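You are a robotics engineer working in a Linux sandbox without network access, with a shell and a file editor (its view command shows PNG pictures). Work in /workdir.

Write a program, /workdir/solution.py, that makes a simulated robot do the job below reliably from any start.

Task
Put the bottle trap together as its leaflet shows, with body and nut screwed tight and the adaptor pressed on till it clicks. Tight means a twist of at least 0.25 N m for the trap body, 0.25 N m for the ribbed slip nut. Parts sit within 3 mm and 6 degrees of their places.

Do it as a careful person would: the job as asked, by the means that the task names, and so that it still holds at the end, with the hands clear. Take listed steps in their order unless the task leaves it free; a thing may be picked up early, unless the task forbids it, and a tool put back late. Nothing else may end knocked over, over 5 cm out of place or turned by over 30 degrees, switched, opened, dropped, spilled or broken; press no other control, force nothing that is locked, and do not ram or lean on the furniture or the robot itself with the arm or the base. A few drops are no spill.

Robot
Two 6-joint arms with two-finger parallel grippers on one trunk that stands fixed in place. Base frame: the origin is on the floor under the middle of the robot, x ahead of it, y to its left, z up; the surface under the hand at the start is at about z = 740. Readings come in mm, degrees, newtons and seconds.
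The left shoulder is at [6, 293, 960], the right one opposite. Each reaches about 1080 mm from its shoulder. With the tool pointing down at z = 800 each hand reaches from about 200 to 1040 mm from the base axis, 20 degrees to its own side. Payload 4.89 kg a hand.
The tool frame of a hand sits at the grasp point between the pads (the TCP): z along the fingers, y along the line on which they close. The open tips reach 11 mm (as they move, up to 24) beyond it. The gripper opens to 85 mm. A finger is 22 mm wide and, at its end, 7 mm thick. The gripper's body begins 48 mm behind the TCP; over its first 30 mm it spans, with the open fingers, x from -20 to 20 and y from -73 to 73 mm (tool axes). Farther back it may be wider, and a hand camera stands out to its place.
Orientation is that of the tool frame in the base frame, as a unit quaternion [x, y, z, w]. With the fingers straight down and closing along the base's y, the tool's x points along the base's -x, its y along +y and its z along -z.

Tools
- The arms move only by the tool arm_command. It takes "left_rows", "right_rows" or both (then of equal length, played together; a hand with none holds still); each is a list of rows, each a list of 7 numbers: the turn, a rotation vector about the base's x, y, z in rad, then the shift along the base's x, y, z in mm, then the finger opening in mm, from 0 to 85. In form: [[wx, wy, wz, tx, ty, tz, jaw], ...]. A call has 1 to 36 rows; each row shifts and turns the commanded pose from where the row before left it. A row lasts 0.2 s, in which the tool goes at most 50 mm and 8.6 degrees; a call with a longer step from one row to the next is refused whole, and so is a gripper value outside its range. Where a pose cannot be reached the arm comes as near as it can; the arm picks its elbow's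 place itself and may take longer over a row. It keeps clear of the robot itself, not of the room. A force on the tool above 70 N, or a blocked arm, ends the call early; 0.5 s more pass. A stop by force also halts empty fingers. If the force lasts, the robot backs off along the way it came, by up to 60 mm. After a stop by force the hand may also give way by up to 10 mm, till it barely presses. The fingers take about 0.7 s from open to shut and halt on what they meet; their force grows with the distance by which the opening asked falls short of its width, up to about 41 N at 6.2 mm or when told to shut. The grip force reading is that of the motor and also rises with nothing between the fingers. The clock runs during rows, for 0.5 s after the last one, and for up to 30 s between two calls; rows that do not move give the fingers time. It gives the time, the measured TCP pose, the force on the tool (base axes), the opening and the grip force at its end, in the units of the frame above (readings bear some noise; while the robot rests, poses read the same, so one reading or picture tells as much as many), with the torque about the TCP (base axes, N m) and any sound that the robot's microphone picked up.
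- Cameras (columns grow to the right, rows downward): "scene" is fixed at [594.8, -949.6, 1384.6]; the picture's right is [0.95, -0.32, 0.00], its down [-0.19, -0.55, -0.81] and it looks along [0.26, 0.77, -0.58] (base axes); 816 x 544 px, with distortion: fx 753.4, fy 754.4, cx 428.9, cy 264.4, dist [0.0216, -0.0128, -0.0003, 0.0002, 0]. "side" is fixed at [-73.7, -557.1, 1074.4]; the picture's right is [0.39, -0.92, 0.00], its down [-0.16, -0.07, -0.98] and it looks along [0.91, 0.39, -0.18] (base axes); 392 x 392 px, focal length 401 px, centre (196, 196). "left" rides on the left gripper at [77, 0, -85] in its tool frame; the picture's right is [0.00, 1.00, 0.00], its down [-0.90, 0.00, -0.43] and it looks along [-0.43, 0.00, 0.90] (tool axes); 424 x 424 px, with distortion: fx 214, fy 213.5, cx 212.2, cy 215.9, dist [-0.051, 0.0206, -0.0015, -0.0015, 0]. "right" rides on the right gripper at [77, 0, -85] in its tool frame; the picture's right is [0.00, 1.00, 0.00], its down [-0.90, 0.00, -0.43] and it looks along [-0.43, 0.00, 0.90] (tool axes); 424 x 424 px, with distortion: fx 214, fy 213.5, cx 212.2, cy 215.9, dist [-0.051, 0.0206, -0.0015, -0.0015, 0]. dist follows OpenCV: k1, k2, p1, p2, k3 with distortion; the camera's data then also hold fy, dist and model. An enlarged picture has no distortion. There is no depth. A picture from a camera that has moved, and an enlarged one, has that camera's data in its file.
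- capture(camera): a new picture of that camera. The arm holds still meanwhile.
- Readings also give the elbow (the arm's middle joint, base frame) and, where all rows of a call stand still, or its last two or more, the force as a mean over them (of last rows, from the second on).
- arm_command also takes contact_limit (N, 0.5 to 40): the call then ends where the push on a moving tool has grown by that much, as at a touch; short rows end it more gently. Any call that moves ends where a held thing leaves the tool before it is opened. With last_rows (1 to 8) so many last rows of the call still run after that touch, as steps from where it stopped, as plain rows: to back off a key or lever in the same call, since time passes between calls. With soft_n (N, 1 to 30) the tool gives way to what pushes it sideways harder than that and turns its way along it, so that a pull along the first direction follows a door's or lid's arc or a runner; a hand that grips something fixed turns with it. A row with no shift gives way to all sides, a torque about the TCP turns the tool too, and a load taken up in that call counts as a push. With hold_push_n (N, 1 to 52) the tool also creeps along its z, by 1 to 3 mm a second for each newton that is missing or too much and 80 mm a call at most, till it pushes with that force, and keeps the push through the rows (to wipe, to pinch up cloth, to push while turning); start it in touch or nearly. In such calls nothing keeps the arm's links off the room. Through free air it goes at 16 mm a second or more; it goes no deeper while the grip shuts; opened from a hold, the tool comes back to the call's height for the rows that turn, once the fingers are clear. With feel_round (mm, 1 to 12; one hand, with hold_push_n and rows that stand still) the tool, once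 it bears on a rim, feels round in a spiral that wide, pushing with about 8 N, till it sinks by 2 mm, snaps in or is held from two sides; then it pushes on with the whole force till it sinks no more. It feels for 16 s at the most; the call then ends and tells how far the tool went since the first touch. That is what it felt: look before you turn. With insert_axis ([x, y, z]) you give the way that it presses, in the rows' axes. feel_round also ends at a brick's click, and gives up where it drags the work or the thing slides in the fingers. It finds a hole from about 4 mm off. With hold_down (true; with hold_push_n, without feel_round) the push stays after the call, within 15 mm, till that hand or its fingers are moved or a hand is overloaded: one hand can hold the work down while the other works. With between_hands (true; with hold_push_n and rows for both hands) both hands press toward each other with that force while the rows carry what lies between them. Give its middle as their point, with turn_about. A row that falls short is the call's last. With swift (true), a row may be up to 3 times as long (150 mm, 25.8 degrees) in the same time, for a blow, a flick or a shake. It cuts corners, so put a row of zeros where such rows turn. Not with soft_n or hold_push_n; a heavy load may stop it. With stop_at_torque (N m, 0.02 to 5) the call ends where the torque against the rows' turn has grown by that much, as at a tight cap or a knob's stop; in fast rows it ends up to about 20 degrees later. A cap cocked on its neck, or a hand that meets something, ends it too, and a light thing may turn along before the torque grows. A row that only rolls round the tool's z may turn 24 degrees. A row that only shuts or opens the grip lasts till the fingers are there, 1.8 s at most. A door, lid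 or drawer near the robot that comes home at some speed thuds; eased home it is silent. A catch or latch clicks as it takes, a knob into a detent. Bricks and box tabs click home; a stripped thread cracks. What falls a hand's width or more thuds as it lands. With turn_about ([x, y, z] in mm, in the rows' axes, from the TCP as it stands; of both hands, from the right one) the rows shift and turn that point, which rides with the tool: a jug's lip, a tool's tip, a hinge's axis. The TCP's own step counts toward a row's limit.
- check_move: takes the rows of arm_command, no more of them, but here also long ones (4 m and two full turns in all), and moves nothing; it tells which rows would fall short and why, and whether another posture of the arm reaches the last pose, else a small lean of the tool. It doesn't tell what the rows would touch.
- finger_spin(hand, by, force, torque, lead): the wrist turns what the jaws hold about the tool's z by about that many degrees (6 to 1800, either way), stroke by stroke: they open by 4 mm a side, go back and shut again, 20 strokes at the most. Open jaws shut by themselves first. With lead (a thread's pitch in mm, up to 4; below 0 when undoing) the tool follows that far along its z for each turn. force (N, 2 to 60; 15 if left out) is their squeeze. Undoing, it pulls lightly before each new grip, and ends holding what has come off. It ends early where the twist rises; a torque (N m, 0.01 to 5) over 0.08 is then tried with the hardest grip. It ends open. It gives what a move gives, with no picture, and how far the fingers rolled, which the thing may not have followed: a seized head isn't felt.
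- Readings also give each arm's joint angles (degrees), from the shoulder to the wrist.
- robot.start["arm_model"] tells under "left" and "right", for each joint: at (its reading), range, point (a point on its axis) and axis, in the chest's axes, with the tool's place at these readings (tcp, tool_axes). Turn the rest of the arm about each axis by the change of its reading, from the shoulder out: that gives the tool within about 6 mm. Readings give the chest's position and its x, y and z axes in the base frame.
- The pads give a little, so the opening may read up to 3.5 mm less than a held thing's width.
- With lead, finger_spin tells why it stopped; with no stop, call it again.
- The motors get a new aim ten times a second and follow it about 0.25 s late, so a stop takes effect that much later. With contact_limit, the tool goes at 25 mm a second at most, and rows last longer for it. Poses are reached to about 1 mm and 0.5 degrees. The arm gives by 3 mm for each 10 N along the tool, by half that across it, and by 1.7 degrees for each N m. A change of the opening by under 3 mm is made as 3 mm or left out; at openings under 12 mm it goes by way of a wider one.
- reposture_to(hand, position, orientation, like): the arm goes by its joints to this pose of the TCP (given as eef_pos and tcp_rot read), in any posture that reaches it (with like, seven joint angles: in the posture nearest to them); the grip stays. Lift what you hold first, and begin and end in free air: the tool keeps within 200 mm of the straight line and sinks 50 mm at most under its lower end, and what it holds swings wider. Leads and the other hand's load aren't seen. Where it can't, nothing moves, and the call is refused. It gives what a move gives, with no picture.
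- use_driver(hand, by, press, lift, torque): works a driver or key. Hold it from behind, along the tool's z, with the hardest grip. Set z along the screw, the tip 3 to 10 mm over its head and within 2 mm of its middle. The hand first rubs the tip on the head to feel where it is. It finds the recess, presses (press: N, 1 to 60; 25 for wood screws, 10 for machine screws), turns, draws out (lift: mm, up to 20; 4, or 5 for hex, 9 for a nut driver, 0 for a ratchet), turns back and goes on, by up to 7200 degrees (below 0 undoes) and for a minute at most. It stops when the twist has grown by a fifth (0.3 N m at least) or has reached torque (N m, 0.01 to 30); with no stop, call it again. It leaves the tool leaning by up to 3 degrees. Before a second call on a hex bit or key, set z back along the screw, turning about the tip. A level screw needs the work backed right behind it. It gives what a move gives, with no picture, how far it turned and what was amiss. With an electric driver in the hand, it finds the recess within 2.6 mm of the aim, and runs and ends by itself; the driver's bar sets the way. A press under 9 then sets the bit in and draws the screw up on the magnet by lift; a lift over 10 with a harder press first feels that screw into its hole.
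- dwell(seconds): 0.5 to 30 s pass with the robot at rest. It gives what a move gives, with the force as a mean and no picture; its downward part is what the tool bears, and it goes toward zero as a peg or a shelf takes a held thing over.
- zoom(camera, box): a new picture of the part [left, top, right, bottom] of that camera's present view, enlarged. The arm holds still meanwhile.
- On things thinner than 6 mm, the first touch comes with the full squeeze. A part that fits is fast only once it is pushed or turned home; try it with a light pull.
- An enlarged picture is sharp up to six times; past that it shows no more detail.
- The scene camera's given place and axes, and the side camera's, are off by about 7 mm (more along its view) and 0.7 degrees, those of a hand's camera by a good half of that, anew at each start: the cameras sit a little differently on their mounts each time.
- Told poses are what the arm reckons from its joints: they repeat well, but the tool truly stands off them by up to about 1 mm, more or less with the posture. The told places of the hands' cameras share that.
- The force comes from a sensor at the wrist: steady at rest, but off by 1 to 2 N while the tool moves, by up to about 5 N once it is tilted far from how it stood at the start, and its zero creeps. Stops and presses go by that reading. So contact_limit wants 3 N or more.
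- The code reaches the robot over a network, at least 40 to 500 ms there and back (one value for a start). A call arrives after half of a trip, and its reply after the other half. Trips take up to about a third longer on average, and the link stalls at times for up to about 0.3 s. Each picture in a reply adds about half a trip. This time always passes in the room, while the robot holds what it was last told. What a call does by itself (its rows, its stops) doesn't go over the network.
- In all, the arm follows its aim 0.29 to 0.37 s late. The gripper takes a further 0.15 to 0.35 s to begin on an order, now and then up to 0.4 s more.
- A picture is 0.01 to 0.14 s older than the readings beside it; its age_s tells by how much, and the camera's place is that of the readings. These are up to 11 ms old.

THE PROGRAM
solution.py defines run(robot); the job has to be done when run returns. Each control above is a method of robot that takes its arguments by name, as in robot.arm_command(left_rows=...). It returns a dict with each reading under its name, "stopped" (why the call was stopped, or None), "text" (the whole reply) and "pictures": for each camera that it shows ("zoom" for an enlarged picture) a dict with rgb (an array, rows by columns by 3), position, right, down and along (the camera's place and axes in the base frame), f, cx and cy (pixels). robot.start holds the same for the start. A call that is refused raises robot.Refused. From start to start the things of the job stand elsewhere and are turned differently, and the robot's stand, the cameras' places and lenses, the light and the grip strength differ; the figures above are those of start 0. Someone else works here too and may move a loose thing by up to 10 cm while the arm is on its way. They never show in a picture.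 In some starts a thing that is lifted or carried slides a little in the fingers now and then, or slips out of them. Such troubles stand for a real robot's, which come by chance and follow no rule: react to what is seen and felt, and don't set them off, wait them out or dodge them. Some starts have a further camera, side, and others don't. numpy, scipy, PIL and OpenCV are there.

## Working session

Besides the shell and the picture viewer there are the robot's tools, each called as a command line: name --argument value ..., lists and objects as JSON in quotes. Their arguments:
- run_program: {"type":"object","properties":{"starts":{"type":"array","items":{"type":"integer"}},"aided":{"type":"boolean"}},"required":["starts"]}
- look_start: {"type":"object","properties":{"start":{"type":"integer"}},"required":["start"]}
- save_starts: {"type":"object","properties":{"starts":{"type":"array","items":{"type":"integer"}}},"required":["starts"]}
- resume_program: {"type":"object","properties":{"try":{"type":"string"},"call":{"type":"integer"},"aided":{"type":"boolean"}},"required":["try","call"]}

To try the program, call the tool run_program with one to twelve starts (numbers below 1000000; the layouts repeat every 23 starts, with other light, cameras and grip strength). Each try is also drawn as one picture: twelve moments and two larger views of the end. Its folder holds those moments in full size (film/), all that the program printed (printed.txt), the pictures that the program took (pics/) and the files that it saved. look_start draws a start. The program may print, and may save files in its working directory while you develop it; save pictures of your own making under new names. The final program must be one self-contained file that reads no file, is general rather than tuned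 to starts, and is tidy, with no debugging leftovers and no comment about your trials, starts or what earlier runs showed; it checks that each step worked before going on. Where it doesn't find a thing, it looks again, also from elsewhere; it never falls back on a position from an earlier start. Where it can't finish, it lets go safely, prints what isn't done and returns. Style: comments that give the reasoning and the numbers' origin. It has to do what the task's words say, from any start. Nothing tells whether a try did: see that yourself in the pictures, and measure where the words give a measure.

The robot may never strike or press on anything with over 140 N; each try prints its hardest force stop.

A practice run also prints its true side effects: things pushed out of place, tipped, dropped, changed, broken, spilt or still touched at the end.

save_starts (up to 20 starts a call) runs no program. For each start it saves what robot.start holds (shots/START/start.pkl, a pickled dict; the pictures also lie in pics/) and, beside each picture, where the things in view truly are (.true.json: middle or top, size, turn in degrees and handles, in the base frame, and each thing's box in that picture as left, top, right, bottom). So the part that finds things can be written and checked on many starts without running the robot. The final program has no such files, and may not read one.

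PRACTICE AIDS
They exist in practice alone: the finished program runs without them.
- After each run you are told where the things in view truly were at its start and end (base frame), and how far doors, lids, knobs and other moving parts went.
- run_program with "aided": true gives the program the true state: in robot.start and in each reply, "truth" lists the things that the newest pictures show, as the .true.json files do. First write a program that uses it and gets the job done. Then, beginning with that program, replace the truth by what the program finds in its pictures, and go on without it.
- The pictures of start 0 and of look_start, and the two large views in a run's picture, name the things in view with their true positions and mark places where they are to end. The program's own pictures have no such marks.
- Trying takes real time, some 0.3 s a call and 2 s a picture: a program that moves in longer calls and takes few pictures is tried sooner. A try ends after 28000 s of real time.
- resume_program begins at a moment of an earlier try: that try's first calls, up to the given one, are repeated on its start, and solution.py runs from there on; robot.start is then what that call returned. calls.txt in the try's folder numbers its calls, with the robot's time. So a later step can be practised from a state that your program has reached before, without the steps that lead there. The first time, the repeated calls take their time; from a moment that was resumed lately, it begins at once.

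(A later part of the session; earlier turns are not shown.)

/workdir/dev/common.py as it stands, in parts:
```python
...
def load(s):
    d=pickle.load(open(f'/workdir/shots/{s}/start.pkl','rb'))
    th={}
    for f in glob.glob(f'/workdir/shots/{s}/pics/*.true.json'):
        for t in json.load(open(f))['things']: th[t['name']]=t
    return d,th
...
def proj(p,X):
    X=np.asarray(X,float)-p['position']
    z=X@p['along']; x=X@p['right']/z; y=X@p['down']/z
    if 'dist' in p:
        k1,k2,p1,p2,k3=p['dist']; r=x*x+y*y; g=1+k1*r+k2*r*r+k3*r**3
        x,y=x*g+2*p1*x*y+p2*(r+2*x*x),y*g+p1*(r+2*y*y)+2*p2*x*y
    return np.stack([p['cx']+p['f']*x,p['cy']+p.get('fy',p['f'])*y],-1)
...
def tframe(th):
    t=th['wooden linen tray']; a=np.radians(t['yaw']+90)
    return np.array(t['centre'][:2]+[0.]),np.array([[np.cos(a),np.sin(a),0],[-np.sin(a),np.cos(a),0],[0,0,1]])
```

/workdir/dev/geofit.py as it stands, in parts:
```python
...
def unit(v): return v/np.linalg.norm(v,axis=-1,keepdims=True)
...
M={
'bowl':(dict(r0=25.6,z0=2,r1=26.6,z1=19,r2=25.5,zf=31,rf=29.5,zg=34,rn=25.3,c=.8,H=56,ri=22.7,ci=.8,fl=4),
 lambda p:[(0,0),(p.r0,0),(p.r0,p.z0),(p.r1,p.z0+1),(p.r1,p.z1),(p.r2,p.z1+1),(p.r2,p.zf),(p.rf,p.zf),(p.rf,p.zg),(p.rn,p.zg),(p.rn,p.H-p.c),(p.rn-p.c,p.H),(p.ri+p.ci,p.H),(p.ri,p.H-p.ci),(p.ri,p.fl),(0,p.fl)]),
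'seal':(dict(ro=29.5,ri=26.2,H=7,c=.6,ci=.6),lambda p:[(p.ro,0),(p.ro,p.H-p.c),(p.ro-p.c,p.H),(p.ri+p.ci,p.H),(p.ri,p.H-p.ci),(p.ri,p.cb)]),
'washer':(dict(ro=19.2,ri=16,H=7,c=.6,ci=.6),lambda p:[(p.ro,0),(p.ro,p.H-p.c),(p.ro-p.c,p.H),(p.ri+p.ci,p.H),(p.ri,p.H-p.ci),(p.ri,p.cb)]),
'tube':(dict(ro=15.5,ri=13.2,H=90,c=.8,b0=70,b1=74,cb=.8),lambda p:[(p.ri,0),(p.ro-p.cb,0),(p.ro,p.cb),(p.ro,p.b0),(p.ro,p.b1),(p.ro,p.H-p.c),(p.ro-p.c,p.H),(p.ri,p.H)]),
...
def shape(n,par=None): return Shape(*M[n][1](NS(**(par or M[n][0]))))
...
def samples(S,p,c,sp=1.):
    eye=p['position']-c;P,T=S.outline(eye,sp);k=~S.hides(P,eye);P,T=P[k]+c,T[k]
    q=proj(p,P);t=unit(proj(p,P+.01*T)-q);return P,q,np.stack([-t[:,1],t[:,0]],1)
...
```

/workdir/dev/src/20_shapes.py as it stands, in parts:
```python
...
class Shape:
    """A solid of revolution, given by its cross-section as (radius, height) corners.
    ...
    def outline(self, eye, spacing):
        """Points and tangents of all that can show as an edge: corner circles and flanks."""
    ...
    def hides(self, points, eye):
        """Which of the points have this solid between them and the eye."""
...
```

```bash
cd /workdir/dev; cat > ba.py <<'E'
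from geofit import *
from scipy.ndimage import map_coordinates
from scipy.sparse import lil_matrix
V=pickle.load(open('V.pkl','rb'))
def outl(S,eye,sp):
    o=[];far,facing=np.hypot(*eye[:2]),np.arctan2(eye[1],eye[0])
    for i,((r,z),(r2,z2)) in enumerate(zip(S.a,S.b)):
        if r>0:
            for t in facing+np.linspace(0,2*np.pi,max(8,int(2*np.pi*r/sp)),endpoint=False): o.append((i,0,t))
        if abs(z2-z)<2 or r+r2==0: continue
        g=(r+(r2-r)*(eye[2]-z)/(z2-z))/far
        if abs(g)<1:
            n=int(np.ceil(abs(z2-z)/sp))
            for t in facing+np.arccos(g)*np.array([-1,1]):
                for k in range(n): o.append((i,(k+.5)/n,t))
    return np.array(o)
def pts(S,o):
    i=o[:,0].astype(int);rz=S.a[i]+(S.b[i]-S.a[i])*o[:,1:2]
    return np.stack([rz[:,0]*np.cos(o[:,2]),rz[:,0]*np.sin(o[:,2]),rz[:,1]],1)
def cam(p,x):
    R=np.array([p['right'],p['down'],p['along']]).T;R2=R@Rot.from_rotvec(x[3:]/200).as_matrix()
    return dict(p,position=p['position']+R@x[:3],right=R2[:,0],down=R2[:,1],along=R2[:,2])
def match(S,p,c,G,reach):
    eye=p['position']-c;o=outl(S,eye,1.5);P,T=S.outline(eye,1.5);assert len(o)==len(P)
    k=~S.hides(P,eye);o,P,T=o[k],P[k]+c,T[k]
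    q=proj(p,P);t=unit(proj(p,P+.01*T)-q);n=np.stack([-t[:,1],t[:,0]],1)
    px=p['f']/((c-p['position'])@p['along']);R=max(2,reach*px)
    s=np.arange(-R-.5,R+.51,.5);Q=q[:,None]+s[:,None]*n[:,None]
    m=[cv2.remap(g,Q[...,0].astype('f4'),Q[...,1].astype('f4'),cv2.INTER_CUBIC) for g in G]
    e=np.linalg.norm(m[0]*n[:,None,:1]+m[1]*n[:,None,1:],axis=2);e2=np.linalg.norm(m[0]*t[:,None,:1]+m[1]*t[:,None,1:],axis=2)
    pk=np.zeros_like(e);pk[:,1:-1]=e[:,1:-1]*(e[:,1:-1]>e[:,:-2])*(e[:,1:-1]>=e[:,2:])*(e[:,1:-1]>2*e2[:,1:-1])
    j=(pk*np.exp(-(s/R)**2)).argmax(1).clip(1,len(s)-2);a=np.arange(len(j));ok=pk[a,j]>2.5
    d=s[j]+.5*.5*(e[a,j-1]-e[a,j+1])/(e[a,j-1]-2*e[a,j]+e[a,j+1]-1e-9)
    X=q+d[:,None]*n
    # keep only where this model curve is the nearest one to the image edge
    D=X[:,None]-q[None];dn=np.abs((D*n[None]).sum(2));dt=np.abs((D*t[None]).sum(2))
    dn=np.where((dt<1.5*px)&(np.abs(n@n.T)>.9)&(o[:,None,0]!=o[None,:,0]),dn,99)
    ok&=dn.min(1)>np.abs(d)
    return o[ok],X[ok],n[ok],np.minimum(1,pk[a,j][ok]/8)/px
def lgrad(p,s):
    im=cv2.GaussianBlur(p['rgb'].astype(np.float32),(0,0),s)
    return cv2.Sobel(im,-1,1,0)*s/8,cv2.Sobel(im,-1,0,1)*s/8
def run(M,its=(1.2,1,.8,.7,.6,.6),fixed=()):
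    keys=[(n,k) for n in M for k in M[n][0]];p0=np.array([M[n][0][k] for n,k in keys],float);N=len(keys)
    G=[lgrad(v[1],1.2) for v in V]
    names=list(M);x=np.r_[p0,np.zeros(12),np.zeros(3*len(V))]
    def par(x,n): return {k:x[i] for i,(m,k) in enumerate(keys) if m==n}
    def state(x,i):
        n,p,c,kind,c1=V[i];return Shape(*M[n][1](NS(**par(x,n)))),cam(p,x[N:N+6] if kind=='hand' else x[N+6:N+12]),c+x[N+12+3*i:N+15+3*i]
    wp=np.array([100 if k in fixed else .3 for k in keys])
    def pri(x): return np.r_[(x[:N]-p0)*wp,x[N:N+12]/10,x[N+12:]*1.]
    Ms=[match(shape(v[0]),v[1],v[4],G[i],1.2) for i,v in enumerate(V)]
    def res(x,i):
        S,p,c=state(x,i);o,X,n,w=Ms[i];return ((proj(p,pts(S,o)+c)-X)*n).sum(1)*w
    for it,reach in enumerate(its):
        if it: Ms=[match(*state(x,i),G[i],reach) for i in range(len(V))]
        for k in range(4):
            J=(np.array([pri(x+1e-3*e) for e in np.eye(len(x))])-pri(x)).T/1e-3;A=J.T@J;b=J.T@pri(x)
            for i,v in enumerate(V):
                idx=[j for j,(m,_) in enumerate(keys) if m==v[0]]+list(range(N,N+6) if v[3]=='hand' else range(N+6,N+12))+list(range(N+12+3*i,N+15+3*i))
                r=res(x,i);J=np.array([(res(x+1e-3*np.eye(len(x))[j],i)-r)/1e-3 for j in idx]).T
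                w=1/(1+(r/(50 if it==0 and k<2 else .15))**2)*2
                A[np.ix_(idx,idx)]+=J.T@(J*w[:,None]);b[idx]+=J.T@(r*w)
            x=x-np.linalg.solve(A,b)
    sd=np.sqrt(np.diag(np.linalg.inv(A)))
    for n in M: print(n,' '.join('%s=%.2f%s'%(k,x[i],'?' if sd[i]>.4 else '') for i,(m,k) in enumerate(keys) if m==n))
    print('hand',x[N:N+6],'scene',x[N+6:N+12],'off',x[N+12:].reshape(-1,3).std(0),'res',np.median(np.abs(np.concatenate([res(x,i) for i in range(len(V))]))))
    return [state(x,i) for i in range(len(V))]
if __name__=='__main__':
    St=run(M);pickle.dump([(s.a,{k:v for k,v in p.items()},c) for s,p,c in St],open('St.pkl','wb'))
    print([(i,v[0],v[3][0]) for i,v in enumerate(V)])
E
time python ba.py
```

```text
bowl r0=25.87 z0=0.91 r1=26.22 z1=18.39 r2=25.66 zf=30.15 rf=30.04 zg=33.64 rn=25.96 c=0.83 H=55.87 ri=22.88 ci=0.83 fl=3.74
seal ro=29.96 ri=26.43 H=6.47 c=0.78 ci=1.01 cb=0.24
washer ro=19.79 ri=16.35 H=6.57 c=0.80 ci=1.01 cb=0.25
tube ro=15.98 ri=13.41 H=90.14? c=1.05 b0=67.96? b1=72.90? cb=0.28?
nut r0=24.80 ro=25.10 z0=0.94 z1=19.55 H=22.42 c=1.47 ri=16.54 t=2.99 rw=20.86
adaptor r0=20.25 zs=16.02? r1=24.72 z0=20.28 z1=34.80 rt=24.40 H=35.33 ri=20.77 zf=19.80 rh=13.67 zh=18.98 rs=16.82
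body r0=32.54 r1=30.58 z0=0.17 z1=9.60 r2=30.05 zs=62.41 cs=3.06 rn=20.04 H=79.45 c=0.82 ri=16.49 ci=1.24 zf=57.60 rh=12.72
sieve ro=22.06 hb=17.35 ri=19.29 fl=3.36? rs=5.07 zk=56.71 rk=8.51 H=69.79 c=1.02
hand [-0.24  4.85  4.56  1.72 -0.82 -0.07] scene [-2.89 -1.71 -6.34  2.17 -0.11 -1.08] off [0.6  0.45 0.17] res 0.04931972360449629
[(0, 'adaptor', 'h'), (1, 'adaptor', 'h'), (2, 'adaptor', 'h'), (3, 'seal', 'h'), (4, 'seal', 'h'), (5, 'seal', 'h'), (6, 'nut', 'h'), (7, 'nut', 'h'), (8, 'nut', 'h'), (9, 'bowl', 'h'), (10, 'bowl', 'h'), (11, 'bowl', 'h'), (12, 'bowl', 'h'), (13, 'bowl', 'h'), (14, 'washer', 'h'), (15, 'washer', 'h'), (16, 'washer', 'h'), (17, 'tube', 'h'), (18, 'tube', 'h'), (19, 'tube', 'h'), (20, 'body', 'h'), (21, 'body', 'h'), (22, 'body', 'h'), (23, 'adaptor', 'h'), (24, 'nut', 'h'), (25, 'body', 'h'), (26, 'bowl', 'h'), (27, 'tube', 'h'), (28, 'sieve', 'h'), (29, 'sieve', 'h'), (30, 'sieve', 'h'), (31, 'bowl', 's'), (32, 'body', 's'), (33, 'tube', 's'), (34, 'nut', 's'), (35, 'adaptor', 's'), (36, 'washer', 's'), (37, 'seal', 's'), (38, 'sieve', 's')]
real	0m6.896s
user	0m12.694s
sys	0m0.458s
```

```bash
cd /workdir/dev; cat > show.py <<'E'
from geofit import *
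St=pickle.load(open('St.pkl','rb'))
def raw(S,p,c,W):
    P,q,n=samples(S,p,c,1.2);lo=q.min(0)-12;hi=q.max(0)+12;k=W/(hi-lo).max();m=(lo+hi)/2
    im=cv2.warpAffine(p['rgb'][:,:,::-1],np.array([[k,0,W/2-k*m[0]],[0,k,W/2-k*m[1]]]),(W,W),flags=cv2.INTER_CUBIC)
    return (255*(im/im.max())**.6).astype(np.uint8)
ids=[int(a) for a in sys.argv[1:]];W=1900//len(ids)
cv2.imwrite('m1.png',np.vstack([np.hstack([f(Shape(*St[i][0]),St[i][1],St[i][2],W) for i in ids]) for f in (raw,draw)]))
E
python show.py 14 36 3 37
```

```text
(no output)
```

View /workdir/dev/m1.png

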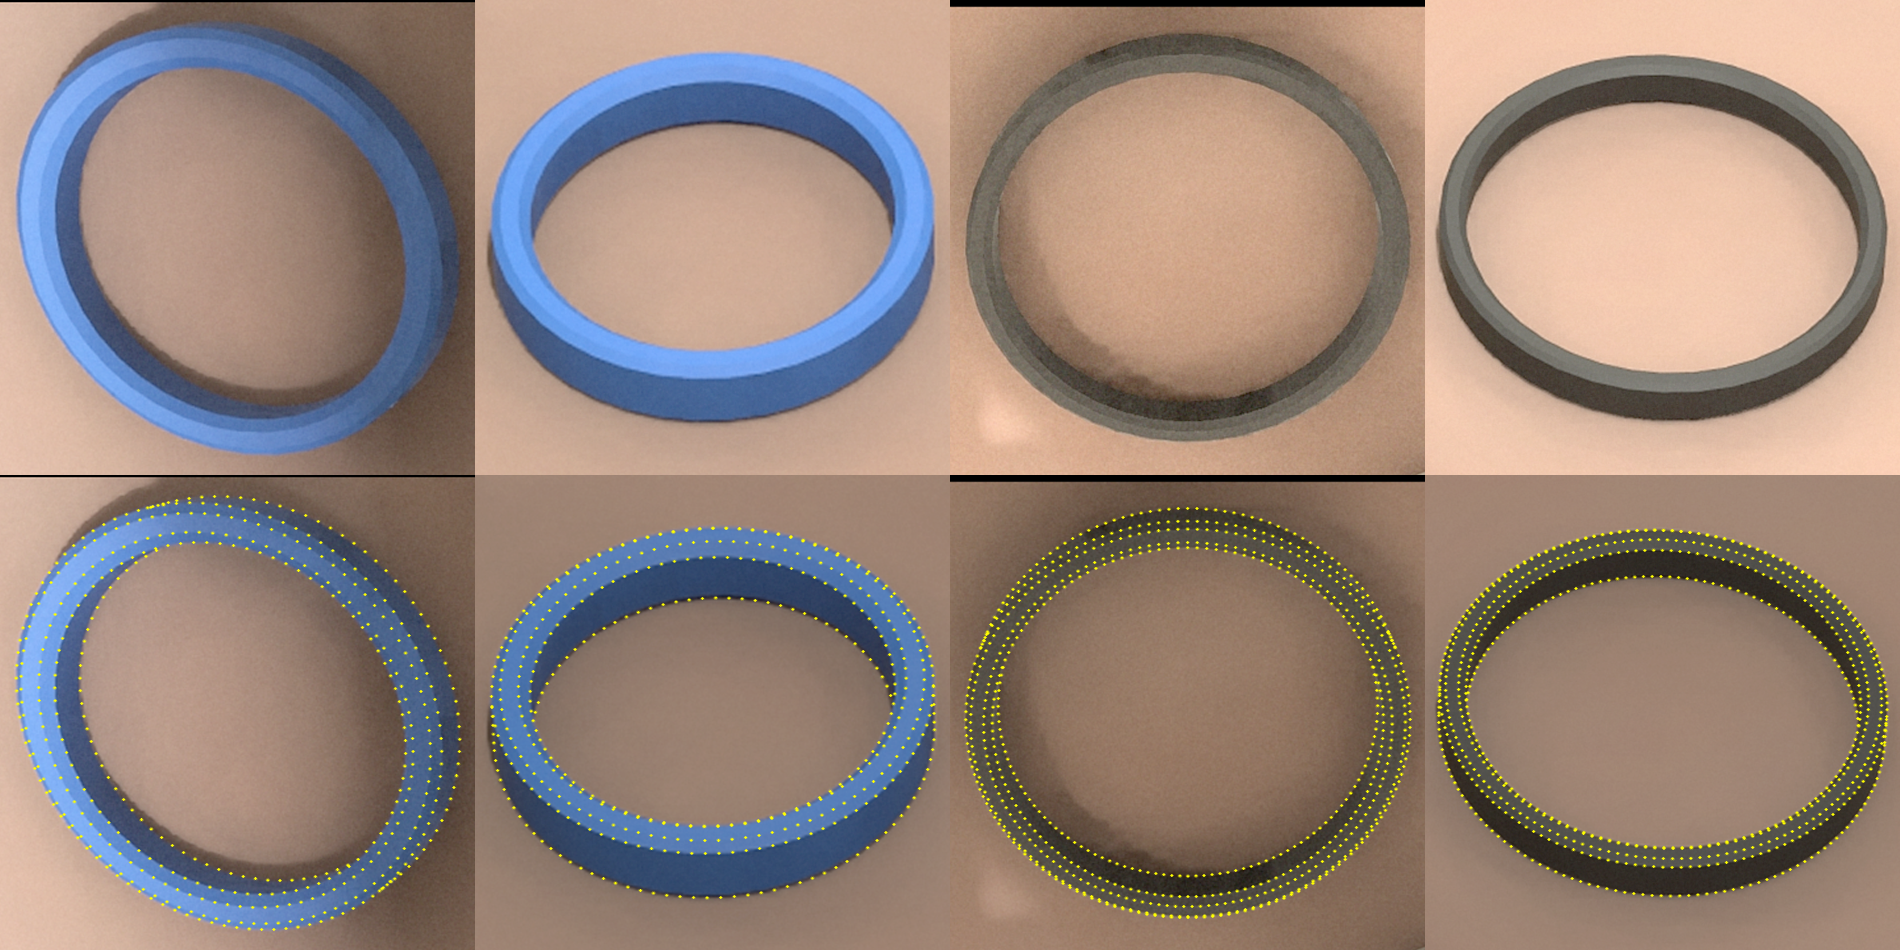

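```bash
cd /workdir/dev; python show.py 23 35 24 34; cp m1.png m2.png; python show.py 25 32 21 31
```

```text
(no output)
```

View /workdir/dev/m2.png

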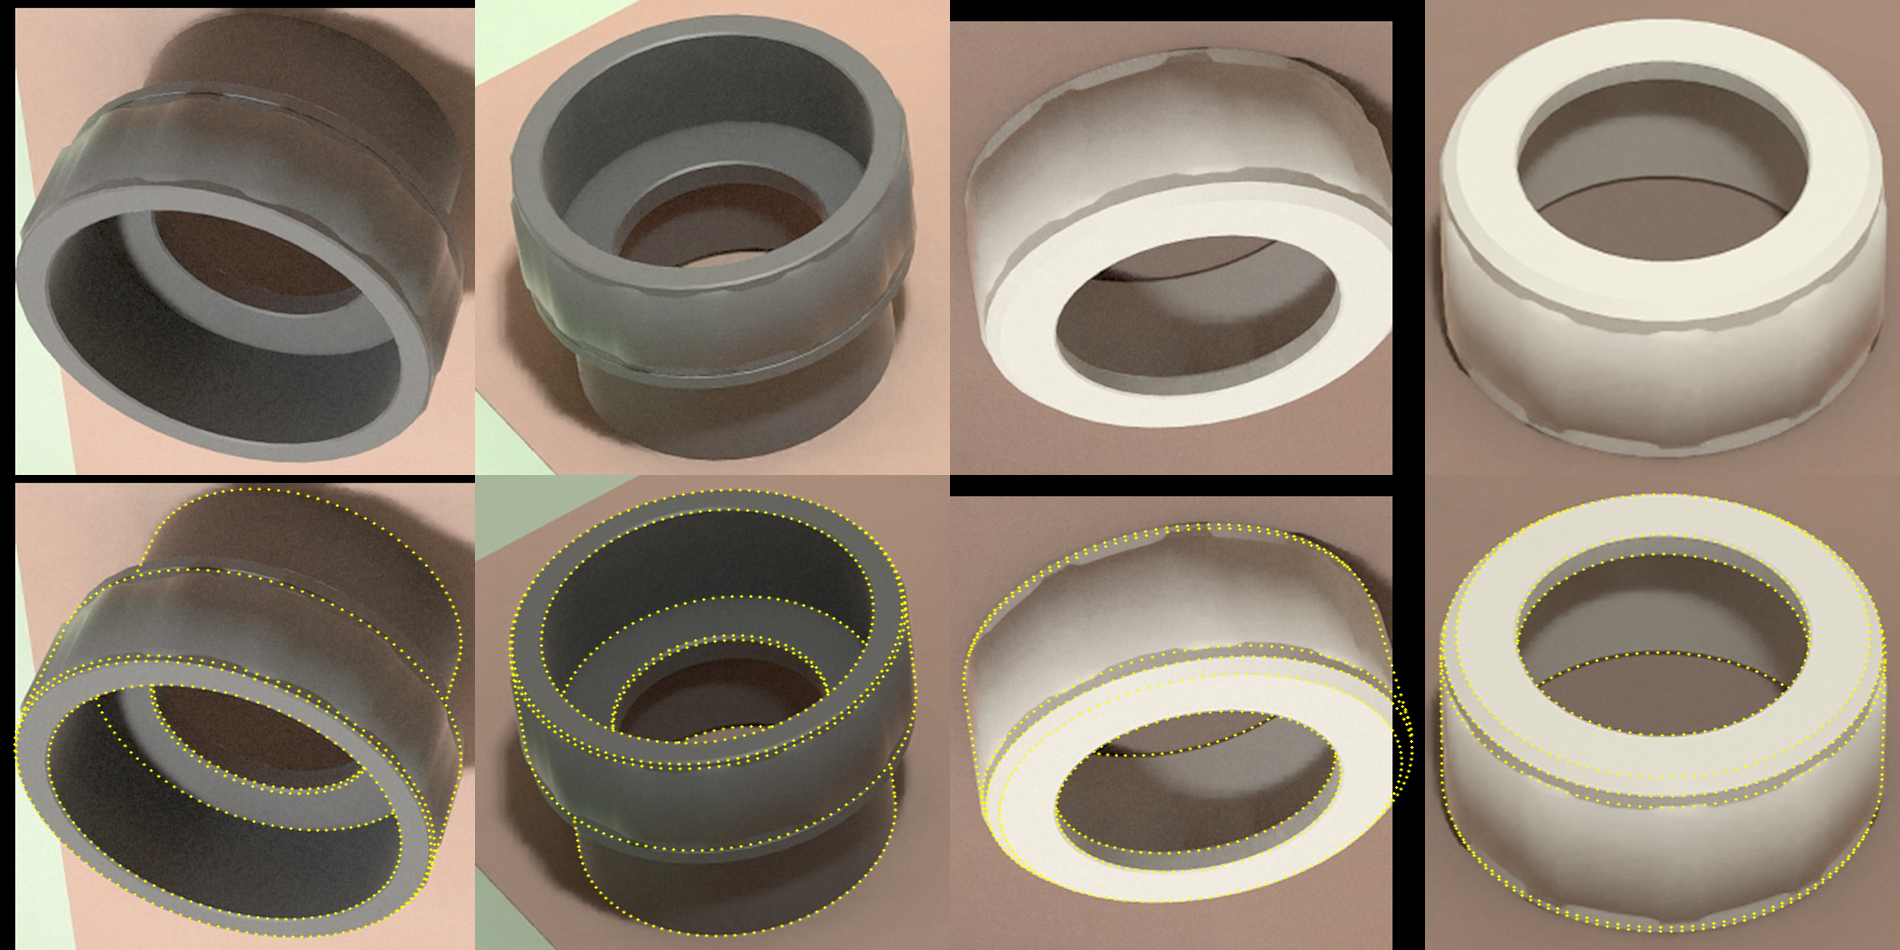

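View /workdir/dev/m1.png

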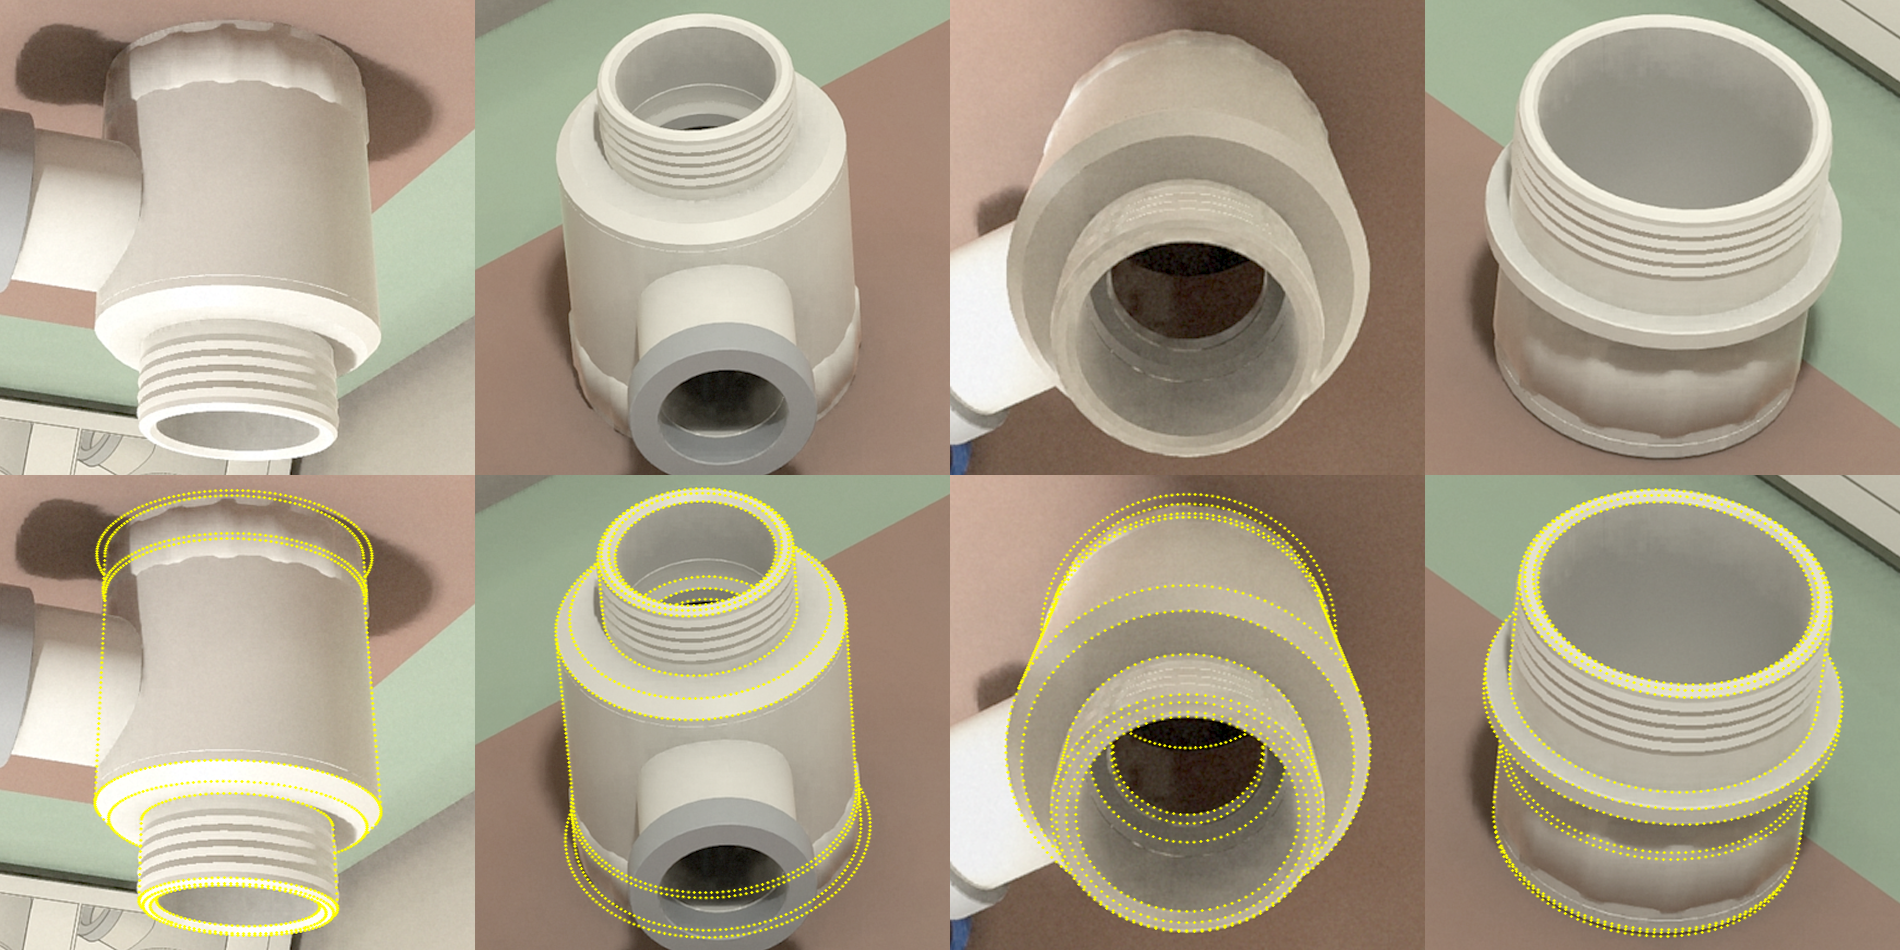

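```bash
cd /workdir/dev; cat > ba2.py <<'E'
from ba import *
ring=lambda p:[(p.ro,p.b),(p.ro,p.H-p.c),(p.ro-p.c,p.H),(p.ri+p.ci,p.H),(p.ri,p.H-p.ci),(p.ri,p.cb)]
M={
'bowl':(dict(r0=26,z0=.3,zf=30.5,rf=30,zg=34,rn=26,c=.8,H=56,ri=23,ci=.8,fl=4),
 lambda p:[(0,0),(p.r0,p.z0),(p.r0,p.zf),(p.rf,p.zf),(p.rf,p.zg),(p.rn,p.zg),(p.rn,p.H-p.c),(p.rn-p.c,p.H),(p.ri+p.ci,p.H),(p.ri,p.H-p.ci),(p.ri,p.fl),(0,p.fl)]),
'seal':(dict(ro=30,ri=26.4,H=7,c=.8,ci=1,b=.4,cb=.6),ring),
'washer':(dict(ro=19.8,ri=16.35,H=7,c=.8,ci=1,b=.4,cb=.6),ring),
'tube':(dict(ro=16,ri=13.4,H=90,c=1,b0=68,b1=73,cb=.3),lambda p:[(p.ri,0),(p.ro,p.cb),(p.ro,p.b0),(p.ro,p.b1),(p.ro,p.H-p.c),(p.ro-p.c,p.H),(p.ri,p.H)]),
'nut':(dict(r0=25,z0=.3,H=23,c=1.5,ri=16.5,t=3,rw=20.8,zi=.3),lambda p:[(p.rw,p.zi),(p.r0,p.z0),(p.r0,p.H-p.c),(p.r0-p.c,p.H),(p.ri,p.H),(p.ri,p.H-p.t),(p.rw,p.H-p.t)]),
'adaptor':(dict(r0=20.25,zb=.3,r1=24.5,z0=18.7,c=.5,H=36,ri=20.7,zf=20,rh=13.5,zh=16,rs=16.5),lambda p:[(p.rs,0),(p.r0,p.zb),(p.r0,16),(p.r1,p.z0),(p.r1,p.H-p.c),(p.r1-p.c,p.H),(p.ri,p.H),(p.ri,p.zf),(p.rh,p.zf),(p.rh,p.zh),(p.rs,p.zh)]),
'body':(dict(r0=30.3,z0=.3,r2=30,zs=63,cs=3,rn=20,H=80,c=.8,ri=16.5,ci=1.2,z2=62,zf=58,rh=12.7,t=3),lambda p:[(26.5,0),(p.r0,p.z0),(p.r2,p.zs-p.cs),(p.r2-p.cs,p.zs),(p.rn,p.zs),(p.rn,p.H-p.c),(p.rn-p.c,p.H),(p.ri+p.ci,p.H),(p.ri,p.H-p.ci),(p.ri,p.zf),(p.rh,p.zf),(p.rh,p.zf-p.t),(26.5,p.zf-p.t)]),
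'sieve':(dict(ro=22,z0=.3,hb=18,ri=19.3,fl=3.5,rs=5,zk=57,rk=8.5,H=70,c=1),lambda p:[(0,0),(p.ro,p.z0),(p.ro,p.hb),(p.ri,p.hb),(p.ri,p.fl),(p.rs,p.fl),(p.rs,p.zk),(p.rk,p.zk),(p.rk,p.H-p.c),(p.rk-p.c,p.H),(0,p.H)])}
for v in V: v[2][2]-=.4; v[4][2]-=.4
St=run(M,fixed=[(n,'H') for n in M]+[('body','r0')],its=(1.2,1.2,1,1,.8,.7,.6,.6));pickle.dump([(s.a,{k:v for k,v in p.items()},c) for s,p,c in St],open('St.pkl','wb'))
E
python ba2.py; python show.py 28 30 38 27 33 18
```

```text
Traceback (most recent call last):
  File "/workdir/dev/ba2.py", line 14, in <module>
    St=run(M,fixed=[(n,'H') for n in M]+[('body','r0')],its=(1.2,1.2,1,1,.8,.7,.6,.6));pickle.dump([(s.a,{k:v for k,v in p.items()},c) for s,p,c in St],open('St.pkl','wb'))
  File "/workdir/dev/ba.py", line 61, in run
    r=res(x,i);J=np.array([(res(x+1e-3*np.eye(len(x))[j],i)-r)/1e-3 for j in idx]).T
  File "/workdir/dev/ba.py", line 54, in res
    S,p,c=state(x,i);o,X,n,w=Ms[i];return ((proj(p,pts(S,o)+c)-X)*n).sum(1)*w
                                                   ~~~^^^^^
  File "/workdir/dev/ba.py", line 18, in pts
    i=o[:,0].astype(int);rz=S.a[i]+(S.b[i]-S.a[i])*o[:,1:2]
                            ~~~^^^
IndexError: index 7 is out of bounds for axis 0 with size 7
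```

View /workdir/dev/m1.png

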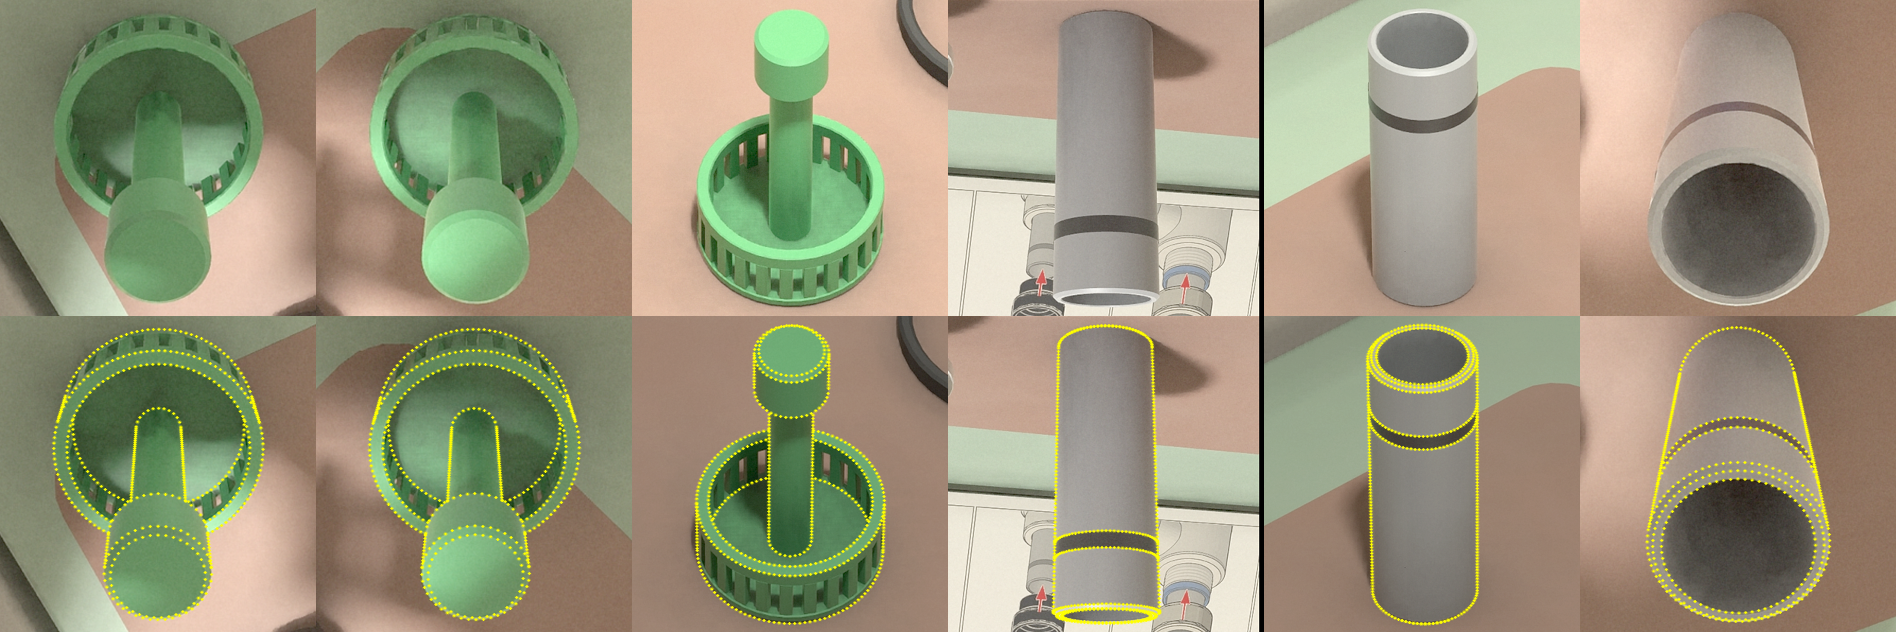

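```bash
cd /workdir/dev; sed -i 's/Ms=\[match(shape(v\[0\]),v\[1\]/Ms=[match(state(x,i)[0],v[1]/' ba.py; python ba2.py
```

```text
bowl r0=26.10 z0=1.16 zf=30.26 rf=30.06 zg=33.75 rn=25.98 c=0.83 H=56.00 ri=22.90 ci=0.83 fl=3.82
seal ro=29.98 ri=26.44 H=7.00 c=0.78 ci=1.01 b=0.52 cb=0.77
washer ro=19.80 ri=16.35 H=7.00 c=0.81 ci=1.01 b=0.41 cb=0.67
tube ro=16.01 ri=13.44 H=90.00 c=1.05 b0=67.79 b1=72.74 cb=-0.12
nut r0=24.82 z0=0.52 H=23.00 c=1.50 ri=16.53 t=2.99 rw=20.50 zi=1.19
adaptor r0=20.24 zb=0.64 r1=24.75 z0=18.67 c=0.36 H=36.00 ri=20.78 zf=20.40 rh=13.60 zh=16.30 rs=17.16
body r0=30.30 z0=-0.51 r2=30.05 zs=62.94 cs=3.05 rn=20.07 H=80.00 c=0.80 ri=16.49 ci=1.25 z2=62.00? zf=58.09 rh=13.08 t=3.78
sieve ro=22.09 z0=0.00 hb=17.42 ri=19.32 fl=3.41? rs=5.08 zk=56.88 rk=8.53 H=70.00 c=1.02
hand [-0.26  4.82  4.5   1.73 -0.8  -0.06] scene [-3.27 -3.13 -7.54  1.93 -0.03 -1.  ] off [0.6  0.44 0.2 ] res 0.04877663804594017
```

```bash
cd /workdir/dev
python - <<'E'
from common import *
np.set_printoptions(precision=3,suppress=True,linewidth=200)
for s in (0,9):
    d,th=load(s)
    print(s,[k for k in d])
    for h in ('left','right'):
        m=d['arm_model'][h]
        print(h,d[h+'_eef_pos'],d[h+'_tcp_rot'],d[h+'_joint angles'],d[h+'_elbow'])
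        if s==0:
            for j in m['joints']: print('  ',j)
            print({k:v for k,v in m.items() if k!='joints'})
    print(d['chest position'],d['chest axes'])
    print({k:v for k,v in d['pictures']['left'].items() if k!='rgb'})
for s in range(23):
    d,th=load(s);o,R=tframe(th)
    print(s,np.round(d['left_eef_pos']),np.round(d['right_eef_pos']),'mat',np.round((o+R.T@[-36,316,0])[:2]),round(np.degrees(np.arctan2(R[0,1],R[0,0]))),np.round(d['chest position']))
E
```

```text
0 ['stopped', 'text', 'time_s', 'left_eef_pos', 'left_tcp_rot', 'left_force', 'left_wrist_torque', 'left_finger_gap', 'left_gripper_force', 'left_joint angles', 'left_elbow', 'right_eef_pos', 'right_tcp_rot', 'right_force', 'right_wrist_torque', 'right_finger_gap', 'right_gripper_force', 'right_joint angles', 'right_elbow', 'chest position', 'chest axes', 'pictures', 'arm_model']
left [557.0, 61.0, 1052.7] [-0.001, 1.0, 0.0, -0.001] [23.2, 15.5, 0.0, 85.4, 100.8, 90.0, 23.3] [161.9, 368.9, 1368.9]Traceback (most recent call last):
  File "<stdin>", line 10, in <module>
KeyError: 'joints'
```

```bash
cd /workdir/dev; python - <<'E'
from common import *
np.set_printoptions(precision=3,suppress=True,linewidth=200)
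for s in (0,):
    d,th=load(s)
    for h in ('left','right'):
        m=d['arm_model'][h]
        print(h,m)
    print({k:v for k,v in d['pictures']['left'].items() if k!='rgb'})
for s in range(23):
    d,th=load(s);o,R=tframe(th)
    print(s,np.round(d['left_eef_pos']),np.round(d['right_eef_pos']),'mat',np.round((o+R.T@[-36,316,0])[:2]),round(np.degrees(np.arctan2(R[0,1],R[0,0]))),np.round(d['chest position']))
E
```

```text
left {'at': [23.2, 15.54, 0.0, 85.4, 100.84, 90.0, 23.26], 'range': [[-170.0, 170.0], [-95.0, 112.0], [0.0, 0.0], [2.0, 164.0], [-66.0, 273.0], [-170.0, 170.0], [-175.0, 175.0]], 'point': [[60.0, 420.0, 0.0], [5.6, 293.2, 0.0], [5.6, 293.2, 0.0], [161.9, 368.7, 409.5], [515.6, 217.1, 335.1], [465.6, 100.3, 335.1], [557.4, 61.0, 235.0]], 'axis': [[0.0, 0.0, -1.0], [0.394, 0.9191, 0.0], [0.0, 0.0, 0.0], [0.394, 0.9191, 0.0], [-0.394, -0.9191, 0.0], [0.9191, -0.394, -0.0016], [0.0015, -0.0006, 1.0]], 'slides': [False, False, False, False, False, False, False], 'tcp': [557.1, 61.1, 92.9], 'tool_axes': [[-1.0, -0.0009, 0.0015], [-0.0009, 1.0, 0.0006], [-0.0015, 0.0006, -1.0]]}
right {'at': [-15.14, -5.13, 0.0, 116.94, 111.83, 90.06, -15.18], 'range': [[-170.0, 170.0], [-95.0, 112.0], [0.0, 0.0], [2.0, 164.0], [-66.0, 273.0], [-170.0, 170.0], [-175.0, 175.0]], 'point': [[60.0, -420.0, 0.0], [96.1, -286.8, 0.0], [96.1, -286.8, 0.0], [25.2, -403.3, 423.3], [376.5, -498.4, 277.6], [409.6, -375.8, 277.6], [506.2, -402.0, 177.6]], 'axis': [[0.0, 0.0, 1.0], [0.2612, 0.9653, 0.0], [0.0, 0.0, 0.0], [0.2612, 0.9653, 0.0], [-0.2612, -0.9653, 0.0], [-0.9653, 0.2612, -0.0002], [-0.0001, -0.001, -1.0]], 'slides': [False, False, False, False, False, False, False], 'tcp': [506.1, -402.2, 35.6], 'tool_axes': [[-1.0, -0.0007, 0.0001], [-0.0007, 1.0, -0.001], [-0.0001, -0.001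, -1.0]]}
{'position': array([ 480.5,   60.8, 1136.6]), 'right': array([-0.001,  1.   ,  0.003]), 'down': array([ 0.903, -0.   ,  0.429]), 'along': array([ 0.429,  0.004, -0.903]), 'f': 214.0, 'cx': 212.2, 'cy': 215.9, 'fy': 213.5, 'dist': array([-0.051,  0.021, -0.002, -0.002,  0.   ]), 'model': 'radial', 'age_s': 0.046}
0 [ 557.   61. 1053.] [ 506. -402.  996.] mat [ 771. -281.] -45 [ -0.  -0. 960.]
1 [ 611.  101. 1036.] [ 615. -370. 1048.] mat [ 877. -246.] -45 [ -0.   0. 960.]
2 [ 550.  104. 1060.] [ 596. -484. 1035.] mat [ 877. -246.] -45 [ -0.   0. 960.]
3 [ 557.   65. 1103.] [ 513. -559. 1078.] mat [ 841. -352.] -45 [ -0.  -0. 960.]
4 [ 556.   70. 1080.] [ 621. -392. 1045.] mat [ 841. -211.] -45 [ -0.   0. 960.]
5 [ 560.    2. 1027.] [ 484. -406. 1051.] mat [ 806. -317.] -45 [ -0.  -0. 960.]
6 [ 560.    7. 1075.] [ 477. -443. 1043.] mat [ 806. -317.] -45 [  0.   0. 960.]
7 [ 461.  110. 1004.] [ 462. -425. 1068.] mat [ 771. -281.] -45 [ -0.   0. 960.]
8 [644.  54. 995.] [ 534. -329. 1102.] mat [ 877. -246.] -45 [  0.   0. 960.]
9 [ 443.  472. 1000.] [ 466.   89. 1036.] mat [594. 396.] 0 [  0.  -0. 960.]
10 [ 473.  -34. 1104.] [ 520. -530. 1008.] mat [ 806. -317.] -45 [  0.  -0. 960.]
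11 [ 554.   82. 1065.] [ 486. -375. 1029.] mat [ 806. -317.] -45 [  0.   0. 960.]
12 [ 558.   49. 1035.] [ 458. -482. 1100.] mat [ 841. -211.] -45 [ -0.   0. 960.]
13 [ 352.  436. 1066.] [ 559.   28. 1073.] mat [644. 346.] 0 [  0.   0. 960.]
14 [ 368.  424. 1045.] [ 560.   18. 1035.] mat [544. 346.] 0 [  0.  -0. 960.]
15 [ 551.  100. 1088.] [ 658. -407. 1102.] mat [ 877. -175.] -45 [ -0.  -0. 960.]
16 [312. 466. 994.] [ 560.   23. 1060.] mat [694. 396.] 0 [  0.  -0. 960.]
17 [ 419.  438. 1048.] [ 557.   68. 1028.] mat [644. 346.] 0 [  0.  -0. 960.]
18 [ 473.   37. 1104.] [ 570. -446. 1102.] mat [ 841. -281.] -45 [  0.   0. 960.]Traceback (most recent call last):
  File "<stdin>", line 10, in <module>
  File "/workdir/dev/common.py", line 27, in tframe
    t=th['wooden linen tray']; a=np.radians(t['yaw']+90)
      ~~^^^^^^^^^^^^^^^^^^^^^
KeyError: 'wooden linen tray'
```

```bash
cd /workdir/dev; python - <<'E'
from geofit import *
np.set_printoptions(precision=4,suppress=True,linewidth=200)
V=pickle.load(open('V.pkl','rb'))
A=[]
for v in V:
    p=v[1]
    if 'tcp' in p:
        Rc=np.array([p['right'],p['down'],p['along']]).T
        A.append(np.r_[p['R'].T@(p['position']-p['tcp']),(p['R'].T@Rc).T.ravel()])
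A=np.array(A);print(A.mean(0));print(A.std(0))
for s in range(6):
    d,th=load(s)
    for h in ('left','right'):
        p=d['pictures'][h];R=Rot.from_quat(d[h+'_tcp_rot']).as_matrix();Rc=np.array([p['right'],p['down'],p['along']]).T
        print(s,h[0],np.r_[R.T@(p['position']-d[h+'_eef_pos']),(R.T@Rc).T.ravel()].round(3),p['f'],p['cx'],p['cy'])
print({k:v for k,v in V[0][1].items() if k!='rgb'})
E
```

```text
[ 77.4851  -0.0953 -84.2407   0.0006   1.       0.0004  -0.9028   0.0007  -0.4301  -0.4301  -0.0001   0.9028]
[0.9217 1.0732 0.383  0.0008 0.     0.0009 0.0004 0.0009 0.0008 0.0008 0.0008 0.0004]
0 l [ 76.668  -0.047 -83.747  -0.001   1.     -0.003  -0.902  -0.002  -0.431  -0.431   0.003   0.902] 214.0 212.2 215.9
0 r [ 77.8    -0.468 -84.099   0.001   1.     -0.004  -0.903  -0.001  -0.43   -0.43    0.004   0.903] 214.0 212.2 215.9
1 l [ 76.9    -0.1   -83.2    -0.003   1.      0.002  -0.903  -0.002  -0.43   -0.43   -0.003   0.903] 214.0 212.2 215.9
1 r [ 77.432  -1.3   -84.155  -0.003   1.      0.002  -0.903  -0.002  -0.43   -0.43   -0.002   0.903] 214.0 212.2 215.9
2 l [ 76.4    -0.1   -83.4     0.002   1.      0.002  -0.903   0.003  -0.429  -0.429  -0.      0.903] 214.0 212.2 215.9
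2 r [ 77.498  -0.955 -84.2     0.003   1.      0.002  -0.903   0.003  -0.43   -0.43   -0.      0.903] 214.0 212.2 215.9
3 l [ 76.9     0.1   -83.2     0.      1.     -0.001  -0.902  -0.     -0.43   -0.43    0.001   0.902] 214.0 212.2 215.9
3 r [ 75.5     0.7   -84.4     0.001   1.     -0.001  -0.903   0.     -0.43   -0.43    0.001   0.903] 214.0 212.2 215.9
4 l [ 77.2     0.    -83.8    -0.001   1.      0.     -0.902  -0.     -0.431  -0.431  -0.001   0.902] 214.0 212.2 215.9
4 r [ 75.832   0.348 -84.352   0.      1.     -0.001  -0.903  -0.     -0.429  -0.429   0.001   0.903] 214.0 212.2 215.9
5 l [ 76.7     0.047 -83.7     0.      1.     -0.     -0.903  -0.     -0.43   -0.43    0.      0.903] 214.0 212.2 215.9
5 r [ 76.4    -1.    -84.3    -0.      1.      0.     -0.902  -0.     -0.431  -0.431  -0.      0.902] 214.0 212.2 215.9
{'position': array([ 568.2, -337.8,  900.1]), 'right': array([0.0019, 1.    , 0.0011]), 'down': array([ 0.9016, -0.0023,  0.4325]), 'along': array([ 0.4325,  0.0002, -0.9016]), 'f': 977.8, 'cx': 212.5, 'cy': 146.3, 'age_s': 0.039, 'tcp': array([ 646.8, -338.1,  816.3]), 'R': array([[-1.   ,  0.002,  0.004],
       [ 0.002,  1.   ,  0.002],
       [-0.004,  0.002, -1.   ]]), 'q': [-5.2, 28.0, 0.0, 107.1, 135.2, 89.9, -5.0]}
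```

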